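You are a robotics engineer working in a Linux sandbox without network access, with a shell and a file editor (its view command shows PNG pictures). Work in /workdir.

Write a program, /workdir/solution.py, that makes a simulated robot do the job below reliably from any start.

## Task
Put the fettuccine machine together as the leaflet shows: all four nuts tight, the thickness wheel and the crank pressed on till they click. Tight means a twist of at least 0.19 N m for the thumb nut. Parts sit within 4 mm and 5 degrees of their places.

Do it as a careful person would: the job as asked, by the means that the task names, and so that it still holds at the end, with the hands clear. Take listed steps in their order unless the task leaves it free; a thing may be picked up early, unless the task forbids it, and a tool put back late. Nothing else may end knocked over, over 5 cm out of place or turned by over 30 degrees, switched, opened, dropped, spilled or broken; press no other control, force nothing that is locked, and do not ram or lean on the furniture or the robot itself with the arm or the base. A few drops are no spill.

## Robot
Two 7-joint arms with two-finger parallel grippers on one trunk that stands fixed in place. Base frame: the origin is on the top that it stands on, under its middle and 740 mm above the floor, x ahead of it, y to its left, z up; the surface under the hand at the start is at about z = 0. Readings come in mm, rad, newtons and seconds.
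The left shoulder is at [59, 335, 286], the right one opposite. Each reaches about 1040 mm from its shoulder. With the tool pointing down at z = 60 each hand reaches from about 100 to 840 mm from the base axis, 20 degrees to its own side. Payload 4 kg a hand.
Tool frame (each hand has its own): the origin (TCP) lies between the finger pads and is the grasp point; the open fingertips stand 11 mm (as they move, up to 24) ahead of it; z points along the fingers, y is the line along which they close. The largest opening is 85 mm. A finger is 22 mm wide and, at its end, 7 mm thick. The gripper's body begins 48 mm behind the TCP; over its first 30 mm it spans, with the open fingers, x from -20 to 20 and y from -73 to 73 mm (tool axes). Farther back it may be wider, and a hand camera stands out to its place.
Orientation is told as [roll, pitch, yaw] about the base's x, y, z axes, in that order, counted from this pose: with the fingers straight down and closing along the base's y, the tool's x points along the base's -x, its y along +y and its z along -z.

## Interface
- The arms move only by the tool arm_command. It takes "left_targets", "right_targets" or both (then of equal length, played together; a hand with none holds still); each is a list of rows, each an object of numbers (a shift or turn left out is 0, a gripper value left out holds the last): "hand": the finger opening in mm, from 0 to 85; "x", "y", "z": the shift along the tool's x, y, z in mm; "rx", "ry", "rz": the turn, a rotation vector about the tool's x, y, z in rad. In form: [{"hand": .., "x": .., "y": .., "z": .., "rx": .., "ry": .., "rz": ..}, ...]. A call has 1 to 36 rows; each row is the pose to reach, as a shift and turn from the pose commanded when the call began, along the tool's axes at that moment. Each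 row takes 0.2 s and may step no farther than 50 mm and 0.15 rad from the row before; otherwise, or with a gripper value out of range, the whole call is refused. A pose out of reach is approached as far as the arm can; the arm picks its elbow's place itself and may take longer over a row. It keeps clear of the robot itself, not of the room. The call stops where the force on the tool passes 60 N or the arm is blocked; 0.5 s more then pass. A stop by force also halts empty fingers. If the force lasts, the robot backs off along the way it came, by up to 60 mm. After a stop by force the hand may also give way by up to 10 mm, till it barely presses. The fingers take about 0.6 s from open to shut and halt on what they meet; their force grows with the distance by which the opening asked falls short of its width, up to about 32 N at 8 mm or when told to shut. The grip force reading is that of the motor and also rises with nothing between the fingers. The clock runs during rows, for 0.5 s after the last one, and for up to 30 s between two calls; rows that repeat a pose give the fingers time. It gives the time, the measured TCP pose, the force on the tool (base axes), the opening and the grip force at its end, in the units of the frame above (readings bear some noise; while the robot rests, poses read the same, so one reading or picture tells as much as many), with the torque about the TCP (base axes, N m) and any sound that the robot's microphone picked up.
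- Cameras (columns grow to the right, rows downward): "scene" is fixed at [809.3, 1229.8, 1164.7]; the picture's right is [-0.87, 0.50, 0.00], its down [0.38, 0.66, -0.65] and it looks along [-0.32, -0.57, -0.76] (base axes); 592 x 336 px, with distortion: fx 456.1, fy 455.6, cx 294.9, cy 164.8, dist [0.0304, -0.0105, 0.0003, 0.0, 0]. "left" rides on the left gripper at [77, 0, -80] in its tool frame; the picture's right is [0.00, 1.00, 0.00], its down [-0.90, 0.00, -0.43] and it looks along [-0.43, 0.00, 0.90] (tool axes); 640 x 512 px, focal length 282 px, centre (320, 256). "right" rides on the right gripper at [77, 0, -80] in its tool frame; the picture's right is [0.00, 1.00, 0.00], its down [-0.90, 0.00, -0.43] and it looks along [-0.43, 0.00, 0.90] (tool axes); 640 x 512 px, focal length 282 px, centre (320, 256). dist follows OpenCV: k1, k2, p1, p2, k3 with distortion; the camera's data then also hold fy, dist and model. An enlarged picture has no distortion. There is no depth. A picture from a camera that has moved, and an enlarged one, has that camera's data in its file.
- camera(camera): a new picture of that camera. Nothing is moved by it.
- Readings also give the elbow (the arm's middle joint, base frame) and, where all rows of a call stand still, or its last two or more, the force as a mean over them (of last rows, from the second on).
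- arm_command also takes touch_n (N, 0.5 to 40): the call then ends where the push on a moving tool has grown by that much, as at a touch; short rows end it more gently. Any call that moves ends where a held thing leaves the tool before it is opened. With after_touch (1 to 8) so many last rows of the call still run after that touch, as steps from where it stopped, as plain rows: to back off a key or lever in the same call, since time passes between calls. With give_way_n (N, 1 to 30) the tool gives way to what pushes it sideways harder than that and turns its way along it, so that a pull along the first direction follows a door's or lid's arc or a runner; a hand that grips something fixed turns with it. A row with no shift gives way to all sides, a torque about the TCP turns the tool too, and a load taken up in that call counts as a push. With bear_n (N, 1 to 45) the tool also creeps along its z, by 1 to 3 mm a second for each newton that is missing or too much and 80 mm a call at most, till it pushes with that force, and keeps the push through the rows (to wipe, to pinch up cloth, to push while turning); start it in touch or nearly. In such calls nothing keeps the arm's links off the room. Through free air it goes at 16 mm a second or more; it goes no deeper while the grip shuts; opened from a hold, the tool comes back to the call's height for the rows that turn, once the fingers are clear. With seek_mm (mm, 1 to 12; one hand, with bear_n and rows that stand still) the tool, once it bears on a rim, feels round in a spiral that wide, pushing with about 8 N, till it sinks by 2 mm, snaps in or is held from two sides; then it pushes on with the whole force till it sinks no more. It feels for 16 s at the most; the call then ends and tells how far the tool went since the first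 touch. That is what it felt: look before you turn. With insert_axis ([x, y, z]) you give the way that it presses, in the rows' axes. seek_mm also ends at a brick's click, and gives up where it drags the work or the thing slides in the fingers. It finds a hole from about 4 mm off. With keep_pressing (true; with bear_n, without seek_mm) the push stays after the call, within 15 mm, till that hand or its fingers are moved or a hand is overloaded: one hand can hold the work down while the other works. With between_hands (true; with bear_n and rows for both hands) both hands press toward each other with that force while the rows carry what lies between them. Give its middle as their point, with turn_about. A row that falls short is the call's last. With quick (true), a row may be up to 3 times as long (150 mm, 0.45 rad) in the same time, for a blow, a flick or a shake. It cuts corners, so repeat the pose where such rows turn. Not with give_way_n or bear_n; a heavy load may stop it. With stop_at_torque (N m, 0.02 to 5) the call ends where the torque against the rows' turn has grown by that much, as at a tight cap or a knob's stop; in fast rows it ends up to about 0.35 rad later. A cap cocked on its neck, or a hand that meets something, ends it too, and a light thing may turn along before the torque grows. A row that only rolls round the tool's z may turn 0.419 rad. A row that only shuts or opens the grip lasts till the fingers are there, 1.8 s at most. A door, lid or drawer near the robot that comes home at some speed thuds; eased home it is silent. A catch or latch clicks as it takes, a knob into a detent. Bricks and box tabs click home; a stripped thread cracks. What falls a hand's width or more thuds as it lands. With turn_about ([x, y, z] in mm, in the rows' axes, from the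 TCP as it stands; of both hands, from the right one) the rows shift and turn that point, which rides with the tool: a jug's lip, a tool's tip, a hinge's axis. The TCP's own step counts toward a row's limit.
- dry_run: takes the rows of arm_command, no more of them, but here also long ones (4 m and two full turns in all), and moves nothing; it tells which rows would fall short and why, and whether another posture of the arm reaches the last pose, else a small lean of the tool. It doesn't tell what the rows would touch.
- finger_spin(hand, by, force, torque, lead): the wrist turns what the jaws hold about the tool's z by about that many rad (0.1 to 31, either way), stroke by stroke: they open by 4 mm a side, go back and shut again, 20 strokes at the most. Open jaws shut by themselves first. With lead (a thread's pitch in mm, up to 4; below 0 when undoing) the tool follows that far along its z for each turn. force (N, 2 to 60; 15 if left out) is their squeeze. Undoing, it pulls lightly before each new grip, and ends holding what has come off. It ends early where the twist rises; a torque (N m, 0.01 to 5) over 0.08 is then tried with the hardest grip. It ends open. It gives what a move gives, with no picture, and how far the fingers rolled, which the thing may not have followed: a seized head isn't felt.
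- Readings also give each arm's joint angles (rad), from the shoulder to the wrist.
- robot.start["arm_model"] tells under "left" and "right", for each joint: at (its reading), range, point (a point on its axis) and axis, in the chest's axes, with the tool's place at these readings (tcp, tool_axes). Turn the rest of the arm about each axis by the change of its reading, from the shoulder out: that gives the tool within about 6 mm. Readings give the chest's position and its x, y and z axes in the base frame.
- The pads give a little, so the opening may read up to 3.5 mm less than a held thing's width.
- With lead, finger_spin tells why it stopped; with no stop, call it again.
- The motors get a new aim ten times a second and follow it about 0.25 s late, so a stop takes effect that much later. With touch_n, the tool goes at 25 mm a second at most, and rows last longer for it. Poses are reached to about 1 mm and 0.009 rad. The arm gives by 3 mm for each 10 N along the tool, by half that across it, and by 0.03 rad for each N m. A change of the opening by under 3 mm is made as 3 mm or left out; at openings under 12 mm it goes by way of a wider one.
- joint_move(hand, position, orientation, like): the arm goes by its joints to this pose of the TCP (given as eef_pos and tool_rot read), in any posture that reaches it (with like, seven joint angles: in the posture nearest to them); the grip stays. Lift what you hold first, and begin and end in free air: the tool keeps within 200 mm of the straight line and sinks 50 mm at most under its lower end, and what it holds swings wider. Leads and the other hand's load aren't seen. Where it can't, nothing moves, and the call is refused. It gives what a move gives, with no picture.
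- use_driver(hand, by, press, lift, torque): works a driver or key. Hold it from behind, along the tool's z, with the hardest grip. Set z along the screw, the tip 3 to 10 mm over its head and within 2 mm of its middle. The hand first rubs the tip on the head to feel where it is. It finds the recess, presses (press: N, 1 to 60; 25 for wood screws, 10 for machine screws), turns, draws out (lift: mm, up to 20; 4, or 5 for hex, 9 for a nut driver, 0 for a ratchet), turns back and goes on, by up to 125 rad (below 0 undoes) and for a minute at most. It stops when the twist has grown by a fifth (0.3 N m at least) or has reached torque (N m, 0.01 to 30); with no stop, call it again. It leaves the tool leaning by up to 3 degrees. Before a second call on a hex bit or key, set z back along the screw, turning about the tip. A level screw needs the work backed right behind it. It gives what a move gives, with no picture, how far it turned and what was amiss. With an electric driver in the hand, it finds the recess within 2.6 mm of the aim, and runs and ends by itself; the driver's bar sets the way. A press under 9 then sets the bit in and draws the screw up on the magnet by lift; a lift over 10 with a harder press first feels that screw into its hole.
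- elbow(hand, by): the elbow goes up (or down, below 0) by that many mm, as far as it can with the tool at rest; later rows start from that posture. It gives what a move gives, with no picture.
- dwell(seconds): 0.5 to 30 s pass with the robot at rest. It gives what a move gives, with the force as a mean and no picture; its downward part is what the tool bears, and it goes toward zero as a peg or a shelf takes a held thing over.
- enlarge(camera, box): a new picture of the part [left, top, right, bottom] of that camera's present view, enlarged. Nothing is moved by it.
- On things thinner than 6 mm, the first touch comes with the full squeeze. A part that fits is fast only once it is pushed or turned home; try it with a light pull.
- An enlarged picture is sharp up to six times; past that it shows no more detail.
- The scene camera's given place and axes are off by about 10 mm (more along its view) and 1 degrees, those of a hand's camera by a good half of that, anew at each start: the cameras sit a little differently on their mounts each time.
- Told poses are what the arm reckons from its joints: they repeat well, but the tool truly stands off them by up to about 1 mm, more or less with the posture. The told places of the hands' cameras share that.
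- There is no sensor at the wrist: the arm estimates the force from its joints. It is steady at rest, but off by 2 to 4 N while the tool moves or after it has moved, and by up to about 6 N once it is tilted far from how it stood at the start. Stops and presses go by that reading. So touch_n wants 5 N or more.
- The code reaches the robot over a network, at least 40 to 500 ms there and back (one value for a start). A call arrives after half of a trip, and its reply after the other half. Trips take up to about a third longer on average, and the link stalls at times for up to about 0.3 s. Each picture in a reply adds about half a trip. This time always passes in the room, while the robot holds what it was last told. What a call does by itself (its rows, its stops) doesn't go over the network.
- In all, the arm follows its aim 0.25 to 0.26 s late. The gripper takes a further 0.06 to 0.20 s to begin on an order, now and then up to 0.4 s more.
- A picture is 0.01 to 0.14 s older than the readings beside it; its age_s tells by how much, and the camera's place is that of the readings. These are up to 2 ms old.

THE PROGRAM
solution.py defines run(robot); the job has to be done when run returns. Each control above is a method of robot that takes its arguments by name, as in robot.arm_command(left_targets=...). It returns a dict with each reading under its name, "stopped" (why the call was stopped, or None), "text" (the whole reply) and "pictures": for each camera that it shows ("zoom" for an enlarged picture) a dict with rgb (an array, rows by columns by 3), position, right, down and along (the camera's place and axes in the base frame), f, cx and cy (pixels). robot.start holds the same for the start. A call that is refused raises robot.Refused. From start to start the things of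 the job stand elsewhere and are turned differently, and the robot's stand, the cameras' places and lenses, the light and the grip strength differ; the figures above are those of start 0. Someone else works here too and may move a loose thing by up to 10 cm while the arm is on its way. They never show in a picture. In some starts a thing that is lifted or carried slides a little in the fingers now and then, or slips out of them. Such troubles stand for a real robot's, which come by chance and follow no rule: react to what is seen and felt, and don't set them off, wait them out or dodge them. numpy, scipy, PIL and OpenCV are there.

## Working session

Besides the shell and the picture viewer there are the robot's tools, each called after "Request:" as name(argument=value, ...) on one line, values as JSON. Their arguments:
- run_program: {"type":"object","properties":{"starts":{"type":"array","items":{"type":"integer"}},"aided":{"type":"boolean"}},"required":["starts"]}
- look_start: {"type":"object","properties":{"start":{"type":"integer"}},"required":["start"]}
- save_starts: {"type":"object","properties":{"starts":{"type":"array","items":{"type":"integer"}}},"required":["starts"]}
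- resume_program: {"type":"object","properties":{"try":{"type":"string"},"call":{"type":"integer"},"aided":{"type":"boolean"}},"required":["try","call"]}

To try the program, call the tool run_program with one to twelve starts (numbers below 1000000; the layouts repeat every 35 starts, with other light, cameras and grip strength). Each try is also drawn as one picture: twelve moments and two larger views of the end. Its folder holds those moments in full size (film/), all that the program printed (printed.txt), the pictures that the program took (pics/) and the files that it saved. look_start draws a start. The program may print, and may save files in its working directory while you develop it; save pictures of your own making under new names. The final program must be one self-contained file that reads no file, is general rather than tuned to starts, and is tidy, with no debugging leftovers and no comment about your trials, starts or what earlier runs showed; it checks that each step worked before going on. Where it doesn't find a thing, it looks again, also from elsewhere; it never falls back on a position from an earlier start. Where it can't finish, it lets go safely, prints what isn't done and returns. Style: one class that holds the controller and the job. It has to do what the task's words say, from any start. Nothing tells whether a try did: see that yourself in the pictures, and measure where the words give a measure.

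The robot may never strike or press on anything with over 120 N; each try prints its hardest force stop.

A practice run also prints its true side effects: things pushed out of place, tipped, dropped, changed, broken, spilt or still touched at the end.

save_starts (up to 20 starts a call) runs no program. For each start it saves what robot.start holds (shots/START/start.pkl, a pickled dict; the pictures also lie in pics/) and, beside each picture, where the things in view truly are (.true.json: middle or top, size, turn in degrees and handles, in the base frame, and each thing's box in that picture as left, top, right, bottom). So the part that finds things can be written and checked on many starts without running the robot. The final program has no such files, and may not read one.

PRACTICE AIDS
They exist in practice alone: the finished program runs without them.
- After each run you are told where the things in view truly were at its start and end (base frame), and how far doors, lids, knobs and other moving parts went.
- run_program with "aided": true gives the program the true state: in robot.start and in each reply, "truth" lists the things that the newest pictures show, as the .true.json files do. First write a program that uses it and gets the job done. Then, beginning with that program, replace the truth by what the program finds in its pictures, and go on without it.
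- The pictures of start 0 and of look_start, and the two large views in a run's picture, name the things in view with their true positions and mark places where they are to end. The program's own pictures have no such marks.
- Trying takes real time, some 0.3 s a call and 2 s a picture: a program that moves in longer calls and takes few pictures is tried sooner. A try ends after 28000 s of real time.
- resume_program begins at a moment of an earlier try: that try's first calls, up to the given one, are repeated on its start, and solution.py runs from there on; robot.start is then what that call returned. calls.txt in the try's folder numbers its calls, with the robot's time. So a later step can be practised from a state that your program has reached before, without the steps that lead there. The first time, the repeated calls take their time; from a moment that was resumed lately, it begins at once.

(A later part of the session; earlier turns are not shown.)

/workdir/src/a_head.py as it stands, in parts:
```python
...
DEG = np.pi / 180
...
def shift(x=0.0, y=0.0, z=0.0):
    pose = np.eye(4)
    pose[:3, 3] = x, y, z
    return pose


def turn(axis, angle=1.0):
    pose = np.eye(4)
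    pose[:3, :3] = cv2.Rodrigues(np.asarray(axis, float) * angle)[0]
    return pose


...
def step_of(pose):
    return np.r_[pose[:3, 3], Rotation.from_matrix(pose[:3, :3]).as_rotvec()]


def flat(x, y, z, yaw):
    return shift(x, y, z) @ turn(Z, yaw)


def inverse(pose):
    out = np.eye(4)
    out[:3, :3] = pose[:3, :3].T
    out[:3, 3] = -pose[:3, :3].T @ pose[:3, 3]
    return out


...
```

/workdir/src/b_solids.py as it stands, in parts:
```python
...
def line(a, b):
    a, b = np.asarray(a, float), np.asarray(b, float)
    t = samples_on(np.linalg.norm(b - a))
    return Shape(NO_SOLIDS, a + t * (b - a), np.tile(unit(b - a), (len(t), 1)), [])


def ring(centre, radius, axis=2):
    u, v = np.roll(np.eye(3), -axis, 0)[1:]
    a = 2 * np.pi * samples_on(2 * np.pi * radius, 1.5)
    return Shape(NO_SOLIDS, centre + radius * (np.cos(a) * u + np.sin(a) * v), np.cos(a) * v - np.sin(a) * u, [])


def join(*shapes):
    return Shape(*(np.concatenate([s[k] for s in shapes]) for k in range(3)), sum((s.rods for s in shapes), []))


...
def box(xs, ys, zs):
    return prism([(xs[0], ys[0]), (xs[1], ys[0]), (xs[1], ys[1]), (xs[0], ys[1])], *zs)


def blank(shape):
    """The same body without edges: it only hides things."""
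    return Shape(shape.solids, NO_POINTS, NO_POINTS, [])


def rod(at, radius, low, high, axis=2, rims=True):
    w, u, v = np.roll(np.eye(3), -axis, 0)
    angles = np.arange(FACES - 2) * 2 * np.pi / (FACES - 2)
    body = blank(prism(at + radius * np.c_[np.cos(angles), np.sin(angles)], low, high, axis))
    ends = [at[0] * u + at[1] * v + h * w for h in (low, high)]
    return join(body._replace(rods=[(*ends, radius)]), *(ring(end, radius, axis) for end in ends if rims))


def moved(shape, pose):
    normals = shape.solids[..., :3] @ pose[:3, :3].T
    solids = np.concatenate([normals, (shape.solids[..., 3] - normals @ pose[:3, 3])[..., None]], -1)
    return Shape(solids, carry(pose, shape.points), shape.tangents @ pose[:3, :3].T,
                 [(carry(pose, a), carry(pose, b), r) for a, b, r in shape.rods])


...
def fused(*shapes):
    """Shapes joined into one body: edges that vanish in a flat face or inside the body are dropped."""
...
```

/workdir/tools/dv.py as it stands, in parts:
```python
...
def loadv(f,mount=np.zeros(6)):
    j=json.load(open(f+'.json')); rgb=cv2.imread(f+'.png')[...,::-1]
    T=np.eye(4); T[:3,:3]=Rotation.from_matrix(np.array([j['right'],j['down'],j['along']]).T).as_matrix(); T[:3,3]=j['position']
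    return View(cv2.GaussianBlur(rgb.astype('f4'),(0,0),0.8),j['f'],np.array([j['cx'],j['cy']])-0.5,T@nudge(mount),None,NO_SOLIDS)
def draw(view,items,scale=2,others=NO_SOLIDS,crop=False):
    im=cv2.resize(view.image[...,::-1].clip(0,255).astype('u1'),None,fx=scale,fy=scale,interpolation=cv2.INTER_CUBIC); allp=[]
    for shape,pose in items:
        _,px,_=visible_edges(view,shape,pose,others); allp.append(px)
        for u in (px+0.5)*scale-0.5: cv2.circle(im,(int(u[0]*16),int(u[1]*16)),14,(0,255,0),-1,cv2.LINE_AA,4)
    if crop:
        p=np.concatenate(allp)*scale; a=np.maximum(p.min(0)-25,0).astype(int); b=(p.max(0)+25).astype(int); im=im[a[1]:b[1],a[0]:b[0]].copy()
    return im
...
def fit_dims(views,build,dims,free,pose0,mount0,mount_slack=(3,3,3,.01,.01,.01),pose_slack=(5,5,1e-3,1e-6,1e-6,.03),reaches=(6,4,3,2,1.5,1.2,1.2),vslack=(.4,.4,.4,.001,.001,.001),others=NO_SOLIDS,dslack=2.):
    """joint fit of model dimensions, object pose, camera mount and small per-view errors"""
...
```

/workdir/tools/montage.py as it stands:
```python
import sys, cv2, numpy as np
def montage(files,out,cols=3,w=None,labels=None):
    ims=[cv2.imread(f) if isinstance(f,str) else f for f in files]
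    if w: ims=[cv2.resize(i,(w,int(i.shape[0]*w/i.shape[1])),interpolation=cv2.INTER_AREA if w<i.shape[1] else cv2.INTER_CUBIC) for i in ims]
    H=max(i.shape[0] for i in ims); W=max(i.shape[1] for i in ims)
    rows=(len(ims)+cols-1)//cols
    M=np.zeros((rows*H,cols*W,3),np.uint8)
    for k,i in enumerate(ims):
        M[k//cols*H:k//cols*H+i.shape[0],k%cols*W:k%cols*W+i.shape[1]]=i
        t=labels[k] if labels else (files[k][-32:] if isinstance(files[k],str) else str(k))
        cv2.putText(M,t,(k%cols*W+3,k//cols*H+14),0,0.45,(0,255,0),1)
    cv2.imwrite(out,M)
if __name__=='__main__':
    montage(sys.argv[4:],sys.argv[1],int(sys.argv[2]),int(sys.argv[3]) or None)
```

View /workdir/tmp/m1.png

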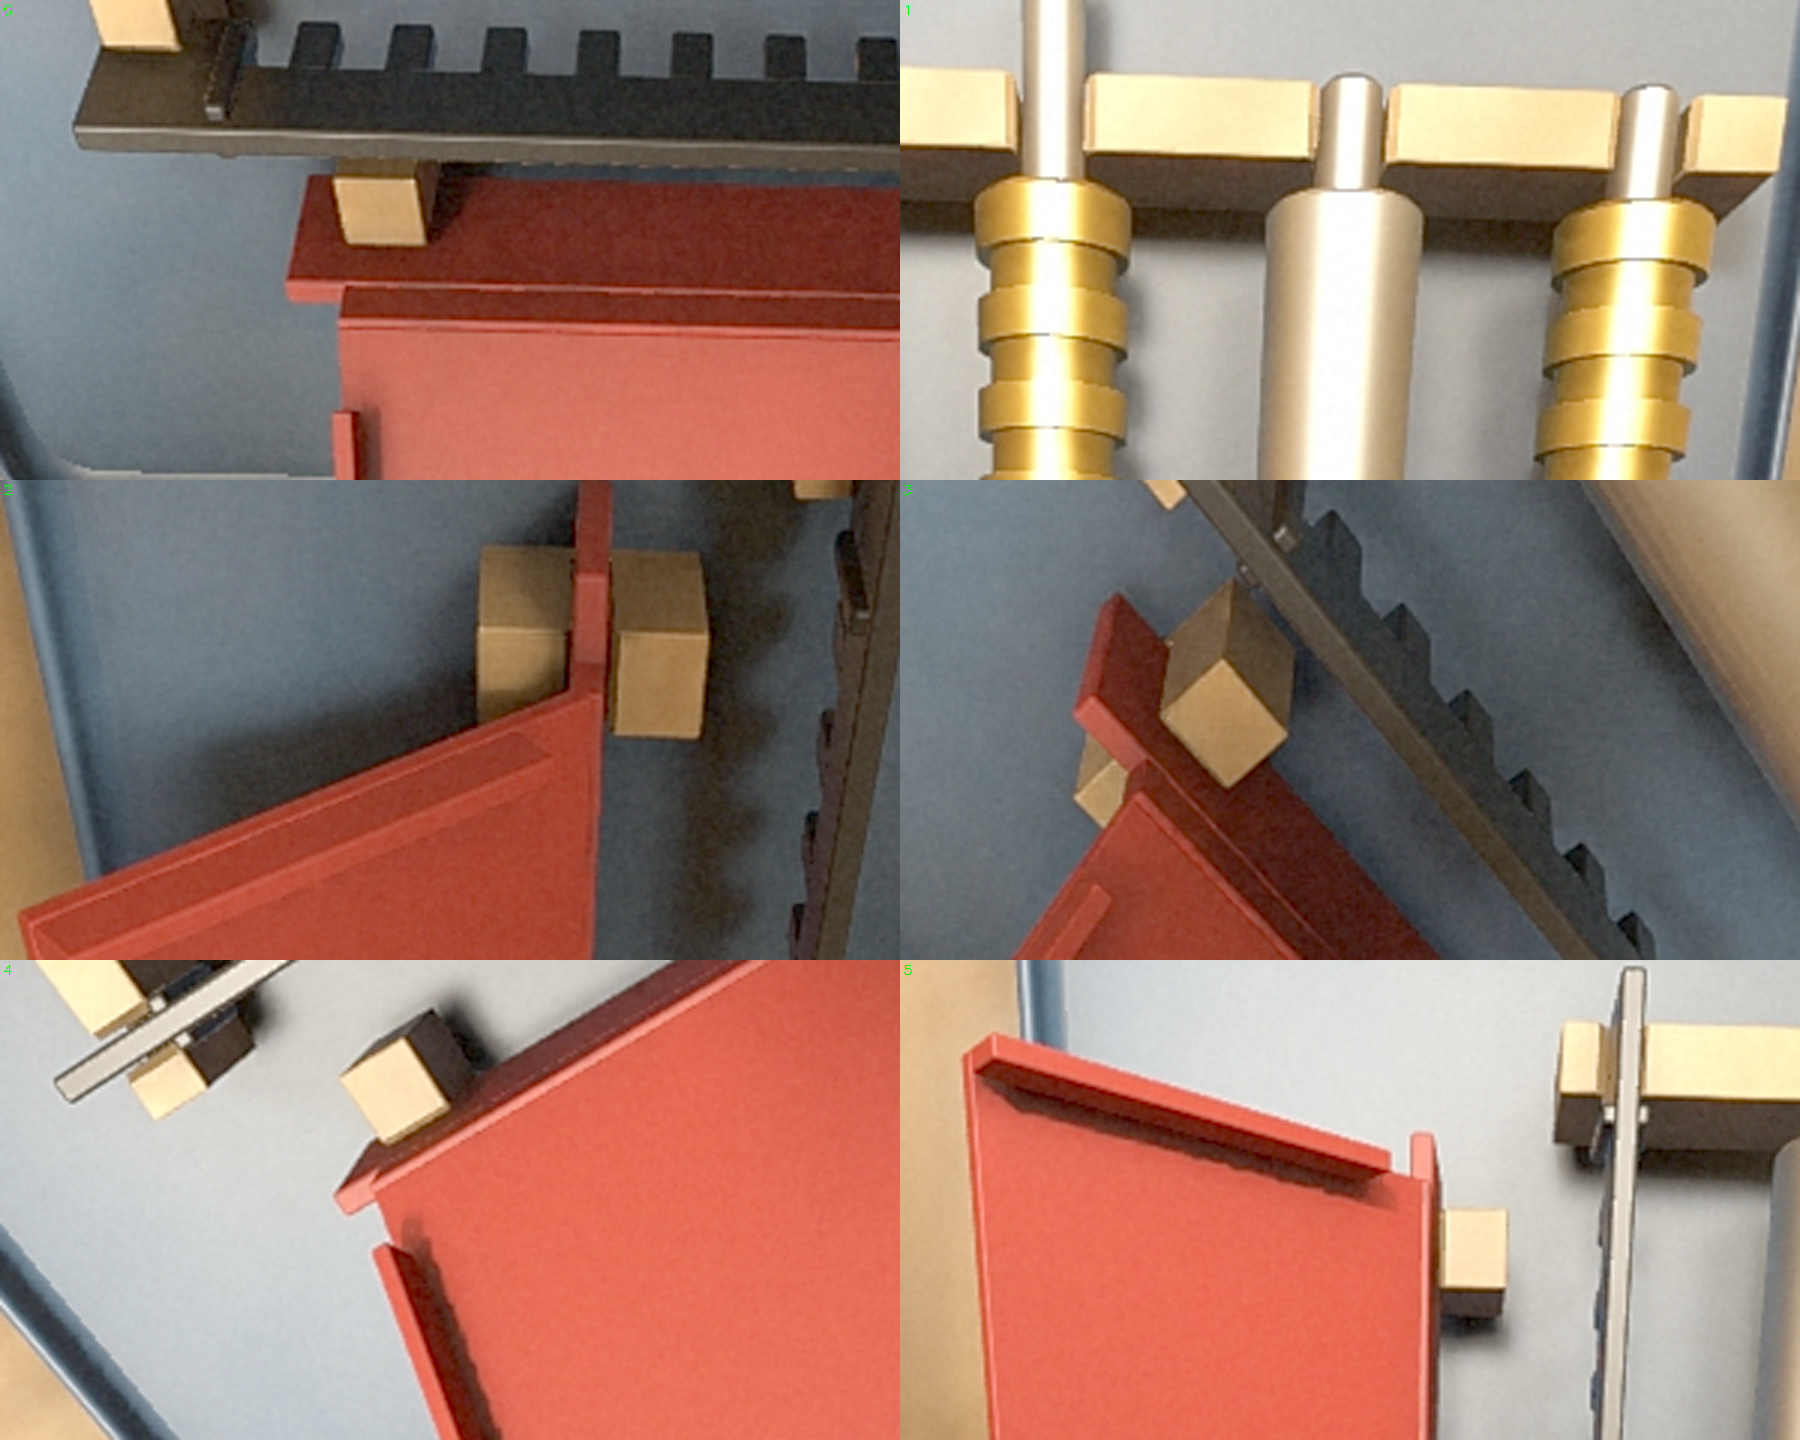

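```bash
cd /workdir; cat > tools/fit_parts.py <<'E'
from dv import *
import dv,sys,pickle
m0=np.array([-2.155,2.725,10.754,-0.291*DEG,0.046*DEG,0.363*DEG])
R=[loadv('/workdir/runs/012_start0/r%02d'%k) for k in (0,1,2,3,4,5,6,7,9)]
L=[loadv('/workdir/runs/012_start0/l%02d'%k) for k in range(7)]
L8=[loadv('/workdir/runs/008_start0/'+k) for k in 'c0 c1 c2 w0 n0 d0 d1 b0 b1'.split()]
O=lambda d:type('o',(),d)
ms=(.05,.05,.05,1e-4,1e-4,1e-4)
def smooth(d):
    g=O(d); return dv.fused(rod((0,0),g.rb,-g.hb,g.hb,0),rod((0,0),g.ra,-g.ha,g.ha,0))
def grooved(d):
    g=O(d); n=13
    P=[rod((0,0),g.rg,-g.hb+1,g.hb-1,0,False),rod((0,0),g.ra,-g.ha,g.hl,0)]
    for k in range(n):
        c=g.c0+(k-6)*g.p; P.append(rod((0,0),g.rb,-g.hb if k==0 else c-g.w/2,g.hb if k==n-1 else c+g.w/2,0))
    return dv.fused(*P)
def comb(d):
    g=O(d); P=[box((-g.h,g.h),(-g.t,g.t),(g.z0,g.z1))]
    for s in(-1,1): P.append(box((s*g.r0,s*g.r1),(-g.rt,g.rt),(g.rz0,g.rz1)))
    for k in range(12):
        c=(k-5.5)*g.p; P.append(box((c-g.w/2,c+g.w/2),(-g.tt,g.tt),(g.tz,g.z0)))
    return dv.fused(*P)
def chute(d):
    g=O(d); T=shift(0,g.py,g.pz)@turn(X,g.a/50)
    P=[box((-g.h,g.h),(-g.t,g.t),(0,g.ht)),box((-g.n,g.n),(-g.tn,g.tn),(g.ht,g.hn)),moved(box((-g.w,g.w),(0,g.L),(-g.pt,0)),T)]
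    for s in(-1,1): P.append(moved(box((s*g.l0,s*g.w),(g.ly,g.L2),(0,g.lh)),T))
    return dv.fused(*P)
def show(sh,pose,W,idx,sc=1.3,cols=3,crop=True): montage([draw(W[k],[(sh,pose)],sc,crop=crop) for k in idx],'/workdir/tmp/m1.png',cols)
if __name__=='__main__':
  w=sys.argv[1]
  if w=='roll':
    for x,y in((424,26),(330,29)):
        d=dict(rb=12,hb=76,ra=5,ha=94); d,p,m,W=fit_dims(R[:4],smooth,d,list(d),flat(x,y,24,88*DEG),m0,ms,(3,3,3,1e-6,.02,.03))
    for x,y,hl in((471,24,94),(376.5,27.5,117)):
        d=dict(rb=12.5,hb=76,ra=5,ha=94,hl=hl,rg=10,c0=0,p=12,w=6); d,p,m,W=fit_dims(R[:4],grooved,d,list(d),flat(x,y,24,88*DEG),m0,ms,(3,3,3,1e-6,.02,.03),dslack=1.)
    show(grooved(d),p,W,[0,1,2,3],1.8,2)
  if w=='comb':
    d=dict(h=94,t=2,z0=7,z1=26,r0=74.5,r1=76.5,rt=4,rz0=0,rz1=22,p=12,w=5,tt=1.5,tz=0)
    for _ in range(2): d,p,m,W=fit_dims(R,comb,d,list(d),flat(290,31,19,88*DEG),m0,ms,(3,3,1e-3,.02,.02,.03))
    show(comb(d),p,W,[0,1,5,6],1.8,2)
  if w=='chute':
    d=dict(h=75,t=2,ht=30,n=66,tn=2,hn=40,py=-1,pz=40,a=40*DEG*50,w=66,L=75,pt=3,l0=63,ly=10,L2=75,lh=8)
    p=flat(257,32,5,88*DEG)
    for _ in range(3): d,p,m,W=fit_dims(R[2:],chute,d,list(d),p,m0,ms,(3,3,1,.03,.02,.03),reaches=(10,8,6,4,3,2,1.5) if _<2 else (3,2,1.2),dslack=3.)
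    print(d['a']/50/DEG)
    show(chute(d),p,W,[1,2,3,4,5,6],1.4,3)
E
cd tools; python3 fit_parts.py roll; cp ../tmp/m1.png ../tmp/m2.png;  python3 fit_parts.py comb; cp ../tmp/m1.png ../tmp/m3.png; python3 fit_parts.py chute
```

```text
median miss 0.16 n 844
rb=12.52(0.07), hb=76.09(0.25), ra=4.93(0.16), ha=93.27(0.34)
pose [425.304  26.149  23.463] [-0.094  0.097 88.119] mount [-2.152  2.723 10.753 -0.291  0.046  0.363] sd [0.05  0.05  0.05  0.006 0.006 0.006]
view errs rms [0.057 0.08  0.026 0.009 0.006 0.003]
median miss 0.18 n 893
rb=12.52(0.08), hb=76.24(0.24), ra=4.92(0.17), ha=93.28(0.33)
pose [331.173  29.16   23.309] [-0.044  0.045 88.056] mount [-2.151  2.724 10.754 -0.291  0.046  0.363] sd [0.05  0.05  0.05  0.006 0.006 0.006]
view errs rms [0.092 0.078 0.016 0.008 0.01  0.003]
median miss 0.35 n 2444
rb=12.41(0.09), hb=76.10(0.27), ra=4.90(0.22), ha=93.45(0.47), hl=93.58(0.49), rg=12.36(0.09), c0=-0.46(0.18), p=11.74(0.04), w=5.26(0.12)
pose [472.339  24.606  23.379] [-0.114  0.118 88.103] mount [-2.152  2.722 10.752 -0.291  0.046  0.363] sd [0.05  0.05  0.05  0.006 0.006 0.006]
view errs rms [0.097 0.097 0.078 0.011 0.01  0.002]
median miss 0.6 n 3229
rb=11.33(0.11), hb=76.21(0.24), ra=3.89(0.16), ha=93.84(0.40), hl=116.77(0.51), rg=11.26(0.11), c0=0.02(0.16), p=11.81(0.03), w=6.43(0.14)
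pose [377.129  27.654  23.539] [ 0.188 -0.195 88.069] mount [-2.154  2.725 10.754 -0.291  0.046  0.363] sd [0.05  0.05  0.05  0.006 0.006 0.006]
view errs rms [0.079 0.028 0.028 0.002 0.008 0.003]
median miss 0.33 n 3951
h=93.84(0.22), t=1.80(0.04), z0=10.84(0.45), z1=25.67(0.40), r0=74.05(0.25), r1=76.01(0.27), rt=3.68(0.13), rz0=0.84(1.07), rz1=23.51(0.51), p=11.81(0.03), w=5.87(0.22), tt=1.70(0.13), tz=-0.30(0.58)
pose [291.14   30.692  19.   ] [ 0.62   0.637 88.136] mount [-2.155  2.716 10.752 -0.29   0.046  0.363] sd [0.049 0.049 0.05  0.006 0.006 0.006]
view errs rms [0.203 0.139 0.093 0.013 0.018 0.009]
median miss 0.32 n 3478
h=93.80(0.22), t=1.81(0.04), z0=11.14(0.50), z1=25.83(0.40), r0=73.90(0.24), r1=73.98(0.23), rt=3.56(0.14), rz0=1.69(0.70), rz1=23.63(0.51), p=11.78(0.04), w=6.03(0.26), tt=1.80(0.14), tz=-0.05(0.61)
pose [291.128  30.729  19.   ] [ 0.654  0.734 88.155] mount [-2.153  2.719 10.752 -0.291  0.046  0.363] sd [0.049 0.049 0.05  0.006 0.006 0.006]
view errs rms [0.18  0.147 0.092 0.015 0.016 0.008]
median miss 0.38 n 6413
h=74.75(0.20), t=1.96(0.09), ht=30.99(0.43), n=65.85(0.25), tn=1.19(0.09), hn=38.84(0.48), py=-1.17(0.12), pz=38.72(0.45), a=32.76(0.38), w=65.83(0.11), L=76.53(0.14), pt=-0.01(0.13), l0=65.85(0.11), ly=13.26(0.23), L2=75.85(0.22), lh=7.90(0.20)
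pose [258.379  32.115   2.059] [ 1.142  0.851 88.055] mount [-2.15   2.732 10.755 -0.292  0.046  0.363] sd [0.049 0.049 0.05  0.006 0.006 0.006]
view errs rms [0.149 0.246 0.196 0.028 0.021 0.014]
median miss 0.3 n 7578
h=75.02(0.19), t=0.00(0.04), ht=32.56(0.25), n=65.92(0.27), tn=0.00(0.03), hn=39.82(0.28), py=0.09(0.08), pz=39.61(0.28), a=33.29(0.20), w=66.27(0.11), L=76.55(0.14), pt=0.00(0.12), l0=66.31(0.12), ly=13.12(0.26), L2=75.82(0.26), lh=6.85(0.21)
pose [259.918  32.047   0.767] [ 0.616  0.557 88.113] mount [-2.157  2.723 10.753 -0.291  0.046  0.363] sd [0.049 0.049 0.05  0.006 0.006 0.006]
view errs rms [0.198 0.235 0.277 0.028 0.023 0.018]
median miss 0.29 n 7581
h=75.00(0.20), t=0.00(0.05), ht=32.67(0.26), n=65.96(0.28), tn=0.00(0.04), hn=39.94(0.28), py=0.06(0.08), pz=39.80(0.28), a=33.11(0.21), w=66.22(0.11), L=76.60(0.14), pt=0.00(0.13), l0=66.26(0.12), ly=13.11(0.26), L2=75.96(0.26), lh=7.35(0.25)
pose [259.858  31.973   0.354] [ 0.57   0.61  88.131] mount [-2.158  2.72  10.751 -0.291  0.046  0.363] sd [0.049 0.049 0.05  0.006 0.006 0.006]
view errs rms [0.177 0.153 0.213 0.02  0.02  0.015]
37.9423577727583
```

```bash
cd /workdir/tools; cat > t1.py <<'E'
from fit_parts import *
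d=dict(h=75,t=2,ht=28,n=66,tn=1.5,hn=36,py=-1,pz=36,a=40*DEG*50,w=66,L=76,pt=3,l0=63,ly=12,L2=76,lh=7)
p=flat(258,32,4.1,88*DEG)@turn(X,-1.5*DEG)
fr=[k for k in d if k not in('t','tn','pt','l0','w','n')]
d,p,m,W=fit_dims(R[2:],chute,d,fr,p,m0,ms,(3,3,1e-3,.03,.002,.03),reaches=(6,4,3,2,1.5),dslack=3.)
d,p,m,W=fit_dims(R[2:],chute,d,list(d),p,m0,ms,(3,3,1e-3,.03,.002,.03),reaches=(1.5,1.2,1.2),dslack=1.)
print(d['a']/50/DEG, step_of(inverse(flat(0,0,0,88*DEG))@p)[3:]/DEG)
show(chute(d),p,W,[1,2,3,4,5,6],1.4,3)
E
python3 t1.py
```

```text
median miss 0.26 n 3556
h=74.80(0.18), ht=28.88(0.32), hn=36.17(0.35), py=-2.15(0.15), pz=37.01(0.26), a=34.35(0.31), L=75.95(0.12), ly=13.26(0.24), L2=75.78(0.20), lh=6.95(0.17)
pose [258.11   31.882   4.103] [ 0.322  0.451 88.159] mount [-2.154  2.722 10.754 -0.291  0.046  0.363] sd [0.049 0.049 0.049 0.006 0.006 0.006]
view errs rms [0.137 0.183 0.115 0.019 0.016 0.009]
median miss 0.16 n 3319
h=74.78(0.19), t=1.72(0.14), ht=28.86(0.47), n=65.77(0.28), tn=1.74(0.20), hn=36.76(0.32), py=-1.72(0.21), pz=36.72(0.30), a=34.18(0.42), w=65.97(0.10), L=76.10(0.14), pt=2.56(0.23), l0=63.17(0.09), ly=13.31(0.24), L2=75.90(0.21), lh=7.18(0.19)
pose [258.401  31.847   4.101] [ 0.352  0.546 88.176] mount [-2.154  2.72  10.751 -0.291  0.046  0.363] sd [0.049 0.049 0.05  0.006 0.006 0.006]
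view errs rms [0.131 0.166 0.14  0.017 0.014 0.007]
39.16428551054906 [0.571 0.134 0.177]
```

View /workdir/tmp/m1.png

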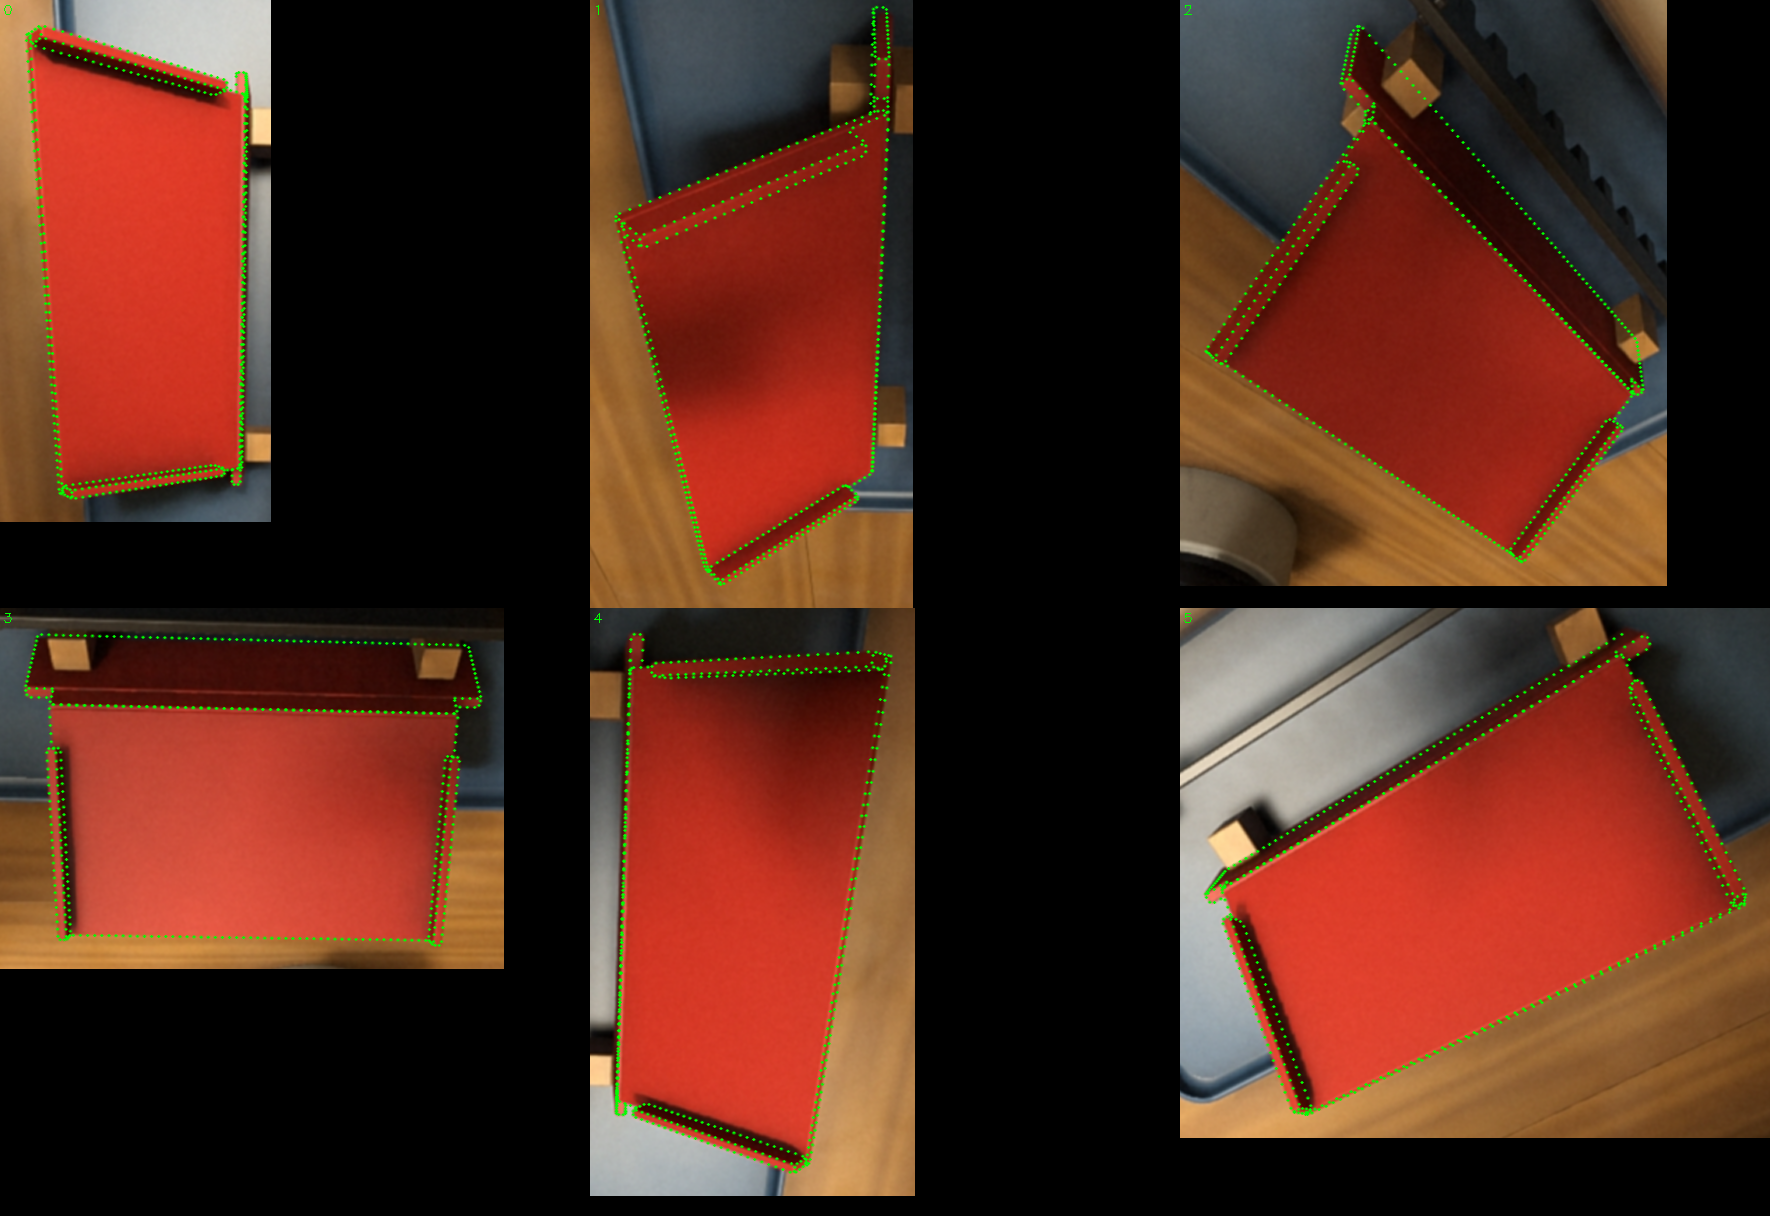

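```bash
cd /workdir/tools; cat > t1.py <<'E'
from fit_parts import *
R8=[loadv('/workdir/runs/008_start0/r%d'%k) for k in range(9)]
for z0,tl in((7,-2),(5,2),(7,0)):
  d=dict(h=75,t=1.8,ht=33-z0,n=66,tn=1.5,hn=41-z0,py=-1.7,pz=41-z0,a=(39.7-tl)*DEG*50,w=66,L=76,pt=2.6,l0=63,ly=13,L2=76,lh=7)
  p=flat(258.4+(41-z0)*tl*DEG*-1,32,z0,88.1*DEG)@turn(X,tl*DEG)
  d,p,m,W=fit_dims(R[2:],chute,d,list(d),p,m0,ms,(3,3,2,.03,.002,.03),reaches=(2,1.5,1.2,1.2,1.2),dslack=1.)
  print(d['a']/50/DEG, step_of(inverse(flat(0,0,0,88*DEG))@p)[3:]/DEG)
d=dict(h=94,t=1.8,z0=11,z1=26,r0=74,r1=76,rt=3.8,rz0=2,rz1=24,p=11.8,w=5.9,tt=1.7,tz=0)
d,p,m,W=fit_dims(R,comb,d,list(d),flat(291.1,30.7,19,88.15*DEG),m0,ms,(3,3,1e-3,.02,.002,.03),reaches=(1.5,1.2,1.2),dslack=.7)
d=dict(rb=12.5,hb=76,ra=4.9,ha=93.5,hl=117,rg=10,c0=0,p=11.8,w=5.9); d,p,m,W=fit_dims(R[:4],grooved,d,list(d),flat(378.2,27.6,23.5,88.1*DEG),m0,ms,(3,3,1,1e-6,.002,.03),dslack=.7,reaches=(1.5,1.2,1.2))
d=dict(rb=12.5,hb=76,ra=4.9,ha=93.5,hl=93.5,rg=10,c0=0,p=11.8,w=5.9); d,p,m,W=fit_dims(R[:4],grooved,d,list(d),flat(472.3,24.6,23.5,88.1*DEG),m0,ms,(3,3,1,1e-6,.002,.03),dslack=.7,reaches=(1.5,1.2,1.2))
def dish(d):
    g=O(d); P=[]
    def rr(a,b,c): return [(a-c,-b),(a,-b+c),(a,b-c),(a-c,b),(-a+c,b),(-a,b-c),(-a,-b+c),(-a+c,-b)]
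    for s in(-1,1):
        P+=[line((s*g.ax,-62,g.h),(s*g.ax,62,g.h)),line((-57,s*g.ay,g.h),(57,s*g.ay,g.h)),line((s*g.ix,-62,g.h),(s*g.ix,62,g.h)),line((-57,s*g.iy,g.h),(57,s*g.iy,g.h)),
            line((s*g.bx,-62,g.hb),(s*g.bx,62,g.hb)),line((-57,s*g.by,g.hb),(57,s*g.by,g.hb)),
            blank(box((s*g.ix,s*g.bx),(-g.by,g.by),(0,g.h))),blank(box((-g.bx,g.bx),(s*g.iy,s*g.by),(0,g.h))),
            line((s*g.fx,-60,g.hf),(s*g.fx,60,g.hf)),line((-55,s*g.fy,g.hf),(55,s*g.fy,g.hf))]
    return join(*P,blank(box((-g.bx,g.bx),(-g.by,g.by),(0,2))))
d=dict(ax=65,ay=70,ix=62,iy=67,bx=64.9,by=69.9,h=18,hb=0,hf=3,fx=61.9,fy=66.9)
V=[L[k] for k in(1,2,3,4,5,6)]+L8[5:7]
d,p,m,W=fit_dims(V,dish,d,['h'],flat(294,703,4,99*DEG),m0,ms,(3,3,1e-3,1e-6,1e-6,.03),reaches=(4,3,2),dslack=.7)
d,p,m,W=fit_dims(V,dish,d,list(d),p,m0,ms,(3,3,1e-3,1e-6,1e-6,.03),reaches=(2,1.5,1.2),dslack=.7)
show(dish(d),p,W,[0,2,3,5,6,7],1.3,3)
E
python3 t1.py
```

```text
median miss 0.15 n 3254
h=74.75(0.18), t=1.92(0.11), ht=25.69(0.44), n=65.82(0.25), tn=1.87(0.18), hn=33.59(0.41), py=-1.80(0.18), pz=33.35(0.35), a=36.28(0.36), w=66.01(0.11), L=76.18(0.16), pt=2.46(0.23), l0=63.21(0.11), ly=13.31(0.24), L2=75.98(0.22), lh=7.29(0.20)
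pose [259.656  31.827   7.137] [-1.53  -1.333 88.16 ] mount [-2.155  2.717 10.75  -0.29   0.046  0.363] sd [0.049 0.049 0.05  0.006 0.006 0.006]
view errs rms [0.126 0.158 0.136 0.017 0.014 0.004]
41.5715578166411 [-1.833  0.094  0.169]
median miss 0.18 n 3835
h=74.78(0.22), t=1.62(0.10), ht=28.21(0.43), n=65.88(0.25), tn=1.56(0.13), hn=35.70(0.45), py=-1.53(0.14), pz=35.63(0.44), a=32.96(0.33), w=66.00(0.11), L=76.16(0.16), pt=2.50(0.23), l0=63.20(0.11), ly=13.29(0.24), L2=75.97(0.22), lh=7.25(0.20)
pose [257.702  31.919   5.062] [ 1.475  1.553 88.145] mount [-2.156  2.717 10.75  -0.29   0.046  0.363] sd [0.049 0.049 0.05  0.006 0.006 0.006]
view errs rms [0.132 0.157 0.155 0.017 0.014 0.006]
37.767935305240336 [1.935 0.084 0.154]
median miss 0.18 n 3806
h=74.80(0.20), t=1.59(0.12), ht=26.30(0.40), n=65.84(0.29), tn=1.70(0.15), hn=33.74(0.41), py=-1.70(0.17), pz=33.72(0.40), a=34.21(0.36), w=66.00(0.11), L=76.16(0.16), pt=2.52(0.23), l0=63.20(0.11), ly=13.29(0.24), L2=75.97(0.22), lh=7.23(0.20)
pose [258.422  31.894   6.913] [ 0.36   0.479 88.153] mount [-2.156  2.718 10.75  -0.291  0.046  0.363] sd [0.049 0.049 0.05  0.006 0.006 0.006]
view errs rms [0.133 0.16  0.154 0.017 0.015 0.006]
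39.203904821789834 [0.535 0.085 0.153]
median miss 0.39 n 3371
h=93.80(0.19), t=1.84(0.04), z0=11.18(0.38), z1=25.78(0.31), r0=73.91(0.20), r1=76.01(0.24), rt=3.71(0.13), rz0=2.04(0.60), rz1=23.80(0.39), p=11.79(0.04), w=5.89(0.24), tt=1.80(0.16), tz=0.04(0.45)
pose [291.13   30.715  19.   ] [ 0.511  0.536 88.155] mount [-2.158  2.722 10.753 -0.291  0.046  0.363] sd [0.049 0.049 0.05  0.006 0.006 0.006]
view errs rms [0.142 0.134 0.078 0.014 0.014 0.006]
median miss 0.62 n 3366
rb=12.38(0.10), hb=76.08(0.20), ra=4.96(0.12), ha=93.44(0.33), hl=116.88(0.45), rg=10.22(0.15), c0=0.03(0.15), p=11.76(0.03), w=6.36(0.13)
pose [378.219  27.589  23.362] [ 0.004 -0.004 88.122] mount [-2.153  2.726 10.754 -0.291  0.046  0.363] sd [0.049 0.05  0.05  0.006 0.006 0.006]
view errs rms [0.066 0.038 0.054 0.004 0.006 0.003]
median miss 0.59 n 2455
rb=12.42(0.09), hb=76.03(0.23), ra=4.94(0.21), ha=93.55(0.40), hl=93.42(0.43), rg=10.25(0.15), c0=0.03(0.17), p=11.77(0.03), w=6.35(0.14)
pose [472.38   24.599  23.366] [ 0.004 -0.005 88.111] mount [-2.154  2.725 10.754 -0.291  0.046  0.363] sd [0.049 0.05  0.05  0.006 0.006 0.006]
view errs rms [0.037 0.065 0.055 0.007 0.005 0.002]
median miss 0.42 n 3777
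h=17.35(0.14)
pose [293.176 703.515   4.   ] [ 0.     0.    99.252] mount [-2.146  2.717 10.76  -0.29   0.047  0.363] sd [0.049 0.049 0.049 0.006 0.006 0.006]
view errs rms [0.219 0.122 0.195 0.013 0.02  0.008]
median miss 0.27 n 3778
ax=65.05(0.09), ay=70.07(0.10), ix=62.29(0.09), iy=67.34(0.11), bx=64.84(0.34), by=69.57(0.21), h=17.03(0.30), hb=0.08(0.58), hf=3.51(0.45), fx=61.76(0.14), fy=67.28(0.19)
pose [292.748 703.547   4.   ] [-0.     0.    99.241] mount [-2.156  2.727 10.755 -0.291  0.046  0.363] sd [0.049 0.049 0.05  0.006 0.006 0.006]
view errs rms [0.098 0.086 0.156 0.011 0.01  0.004]
```

```bash
cd /workdir/tools; cp ../tmp/m1.png ../tmp/m2.png; cat > t1.py <<'E'
from fit_parts import *
def bar(d):
    g=O(d); return dv.fused(box((-g.w,g.w),(-g.l,g.l),(0,g.h)),ring(np.array([0,g.y,g.h]),g.r),ring(np.array([0,-g.y,g.h]),g.r))
V=[L[k] for k in(0,1,3,4,5,6)]+L8[7:9]+L8[4:5]
for y in(545,600):
    d=dict(w=11,l=92,h=14,y=80,r=3.6); d,p,m,W=fit_dims(V,bar,d,list(d),flat(307,y,3.5,90*DEG),m0,ms,(3,3,1e-3,1e-6,1e-6,.03),reaches=(3,2,1.5,1.2),dslack=1)
def knob(d):
    g=O(d); return dv.fused(rod((0,0),g.r,0,g.h),ring(np.array([0,0,g.hc]),g.c))
for x,y in((430,545),(430,600),(482,600)):
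    d=dict(r=12,h=16,hc=17,c=5); d,p,m,W=fit_dims(V,knob,d,list(d),flat(x,y,3.5,0),m0,ms,(3,3,1e-3,1e-6,1e-6,1e-6),reaches=(3,2,1.5,1.2),dslack=1)
im=[draw(W[k],[(knob(d),p)],3,crop=True) for k in (0,4,8)]
V=[L[k] for k in(1,2,6)]+L8[3:4]
d=dict(r=15,h=19,hc=20,c=8); d,p,m,W=fit_dims(V,knob,d,list(d),flat(457,767,3.5,0),m0,ms,(3,3,1e-3,1e-6,1e-6,1e-6),reaches=(3,2,1.5,1.2),dslack=1)
im+=[draw(W[k],[(knob(d),p)],3,crop=True) for k in (0,1,3)]
def crank(d):
    # socket axis x, mouth at x=0, arm toward -z
    g=O(d)
    return dv.fused(rod((0,0),g.r,0,g.l,0),ring(np.array([0.,0,0]),g.rs,0),box((g.a0,g.a1),(-g.w,g.w),(-g.al,-g.r+2)),rod((0,-g.d),g.rh,g.h0,g.h1,0,False),ring(np.array([g.he,0,-g.d]),g.re,0))
V=[L[k] for k in(0,1,2,3,5,6)]+L8[0:3]
d=dict(r=9.5,l=25,rs=6,a0=20,a1=24,w=7,al=77,d=70,rh=9,h0=30,h1=78,he=84,re=6)
p=flat(483,648,13,90*DEG)@turn(X,-90*DEG)
print(p)
for rr in((8,6,4,3,2),(2,1.5,1.2)):
  d,p,m,W=fit_dims(V,crank,d,[k for k in d if k not in ('h0','h1')],p,m0,ms,(3,1,3,.03,.05,.03),reaches=rr,dslack=1)
im+=[draw(W[k],[(crank(d),p)],1.7,crop=True) for k in (0,1,2,6,7,8)]
montage(im,'/workdir/tmp/m1.png',3)
E
python3 t1.py
```

```text
median miss 0.19 n 1293
w=10.93(0.05), l=91.94(0.20), h=13.50(0.14), y=80.00(1.00), r=3.60(1.00)
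pose [307.068 545.344   3.5  ] [-0.    -0.    90.165] mount [-2.149  2.712 10.753 -0.29   0.046  0.363] sd [0.049 0.049 0.05  0.006 0.006 0.006]
view errs rms [0.105 0.157 0.035 0.017 0.01  0.008]
median miss 0.17 n 1710
w=10.91(0.04), l=91.94(0.19), h=13.61(0.14), y=80.00(1.00), r=3.60(1.00)
pose [306.918 600.435   3.5  ] [-0.    -0.    90.105] mount [-2.145  2.709 10.754 -0.29   0.047  0.363] sd [0.049 0.049 0.05  0.006 0.006 0.006]
view errs rms [0.157 0.153 0.05  0.015 0.015 0.008]
median miss 0.45 n 518
r=12.13(0.08), h=17.04(0.32), hc=17.39(0.33), c=5.06(0.12)
pose [430.377 545.59    3.5  ] [-0. -0.  0.] mount [-2.154  2.718 10.753 -0.291  0.046  0.363] sd [0.049 0.05  0.05  0.006 0.006 0.006]
view errs rms [0.073 0.074 0.038 0.008 0.009 0.003]
median miss 0.36 n 749
r=12.26(0.07), h=17.12(0.27), hc=17.46(0.27), c=5.05(0.07)
pose [430.115 600.704   3.5  ] [-0.  0.  0.] mount [-2.151  2.717 10.754 -0.291  0.046  0.363] sd [0.049 0.049 0.05  0.006 0.006 0.006]
view errs rms [0.094 0.076 0.047 0.007 0.01  0.003]
median miss 0.53 n 434
r=12.15(0.07), h=17.11(0.37), hc=17.53(0.39), c=5.10(0.12)
pose [482.222 600.745   3.5  ] [-0. -0. -0.] mount [-2.155  2.719 10.753 -0.291  0.046  0.363] sd [0.049 0.05  0.05  0.006 0.006 0.006]
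view errs rms [0.065 0.065 0.04  0.005 0.007 0.004]Traceback (most recent call last):
  File "/workdir/tools/t1.py", line 11, in <module>
    im=[draw(W[k],[(knob(d),p)],3,crop=True) for k in (0,4,8)]
        ~~~~^^^^^^^^^^^^^^^^^^^^^^^^^^^^^^^^
  File "/workdir/tools/dv.py", line 19, in draw
    p=np.concatenate(allp)*scale; a=np.maximum(p.min(0)-25,0).astype(int); b=(p.max(0)+25).astype(int); im=im[a[1]:b[1],a[0]:b[0]].copy()
                                               ~~~~~^^^
    return umr_minimum(a, axis, None, out, keepdims, initial, where)
ValueError: zero-size array to reduction operation minimum which has no identity
```

```bash
cd /workdir/tools; sed -i 's/    if crop:/    if crop and sum(map(len,allp)):/' dv.py; sed -i 's/return dv.fused(box((-g.w,g.w),(-g.l,g.l),(0,g.h)),ring/return join(box((-g.w,g.w),(-g.l,g.l),(0,g.h)),ring/; s/for k in (0,4,8)\]/for k in (0,4,5)]/' t1.py; sed -i 's/return dv.fused(rod((0,0),g.r,0,g.l,0),ring/return join(rod((0,0),g.r,0,g.l,0),ring/' t1.py; python3 t1.py | grep -v "^view"
```

```text
median miss 0.2 n 1435
w=10.93(0.05), l=91.96(0.18), h=13.51(0.14), y=80.02(0.21), r=3.74(0.11)
pose [307.095 545.351   3.5  ] [-0.    -0.    90.157] mount [-2.149  2.712 10.754 -0.29   0.046  0.363] sd [0.049 0.049 0.05  0.006 0.006 0.006]
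median miss 0.18 n 1901
w=10.91(0.04), l=91.98(0.17), h=13.63(0.14), y=80.04(0.19), r=3.75(0.09)
pose [306.928 600.443   3.5  ] [-0.    -0.    90.105] mount [-2.145  2.709 10.754 -0.29   0.047  0.363] sd [0.049 0.049 0.05  0.006 0.006 0.006]
median miss 0.45 n 518
r=12.13(0.08), h=17.04(0.32), hc=17.39(0.33), c=5.06(0.12)
pose [430.377 545.59    3.5  ] [-0. -0.  0.] mount [-2.154  2.718 10.753 -0.291  0.046  0.363] sd [0.049 0.05  0.05  0.006 0.006 0.006]
median miss 0.36 n 749
r=12.26(0.07), h=17.12(0.27), hc=17.46(0.27), c=5.05(0.07)
pose [430.115 600.704   3.5  ] [-0.  0.  0.] mount [-2.151  2.717 10.754 -0.291  0.046  0.363] sd [0.049 0.049 0.05  0.006 0.006 0.006]
median miss 0.53 n 434
r=12.15(0.07), h=17.11(0.37), hc=17.53(0.39), c=5.10(0.12)
pose [482.222 600.745   3.5  ] [-0. -0. -0.] mount [-2.155  2.719 10.753 -0.291  0.046  0.363] sd [0.049 0.05  0.05  0.006 0.006 0.006]
median miss 0.5 n 587
r=14.99(0.09), h=20.25(0.36), hc=20.77(0.35), c=8.69(0.10)
pose [456.763 767.633   3.5  ] [-0.  0. -0.] mount [-2.159  2.723 10.755 -0.291  0.046  0.363] sd [0.05  0.05  0.05  0.006 0.006 0.006]
[[  0.  -0.  -1. 483.]
 [  1.   0.   0. 648.]
 [  0.  -1.   0.  13.]
 [  0.   0.   0.   1.]]
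median miss 0.18 n 972
r=9.51(0.05), l=24.14(0.10), rs=6.54(0.10), a0=19.65(0.39), a1=24.04(0.23), w=7.02(0.50), al=77.00(1.00), d=69.53(0.74), rh=9.09(0.63), he=83.96(0.84), re=5.62(0.68)
pose [482.971 648.884  13.297] [-68.152 -68.204  70.283] mount [-2.158  2.72  10.753 -0.291  0.046  0.363] sd [0.049 0.049 0.05  0.006 0.006 0.006]
median miss 0.18 n 970
r=9.51(0.06), l=24.12(0.11), rs=6.55(0.11), a0=19.64(0.42), a1=24.07(0.27), w=6.92(0.49), al=77.00(1.00), d=69.44(0.79), rh=9.08(0.69), he=83.99(0.90), re=5.54(0.79)
pose [482.958 648.906  13.346] [-67.952 -68.196  70.242] mount [-2.158  2.722 10.754 -0.291  0.046  0.363] sd [0.049 0.049 0.05  0.006 0.006 0.006]
```

```bash
cd /workdir/tools; sed -i 's/p=flat(483,648,13,90\*DEG)@turn(X,-90\*DEG)/p=flat(483,648.9,13.3,90*DEG)@turn(X,90*DEG)/; s/l=25,rs=6,a0=20,a1=24/l=24,rs=6.5,a0=19.6,a1=24/; s/(8,6,4,3,2),(2,1.5,1.2)/(4,3,2),(2,1.5,1.2)/' t1.py; python3 t1.py | grep -v "^view" | tail -3
```

```text
median miss 0.25 n 1781
r=9.49(0.06), l=24.10(0.10), rs=6.55(0.10), a0=19.67(0.12), a1=23.12(0.12), w=5.77(0.10), al=75.74(0.29), d=70.09(0.16), rh=9.47(0.06), he=83.92(0.25), re=6.46(0.25)
pose [483.011 648.925  13.474] [68.916 69.186 69.444] mount [-2.163  2.726 10.757 -0.291  0.046  0.363] sd [0.048 0.049 0.05  0.006 0.006 0.006]
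```

View /workdir/tmp/m1.png

```text
read_image /workdir/tmp/m1.png failed: ret.returncode=1, ret.stderr=b'convert: the picture is 5760x6144 pixels; each side may be at most 4096\n'
```

```bash
cd /workdir/tools; sed -i 's/^montage(im,/montage([i for i in im if i.shape[0]<700],/' t1.py; python3 t1.py | tail -1
```

```text
view errs rms [0.15  0.091 0.064 0.009 0.015 0.005]
```

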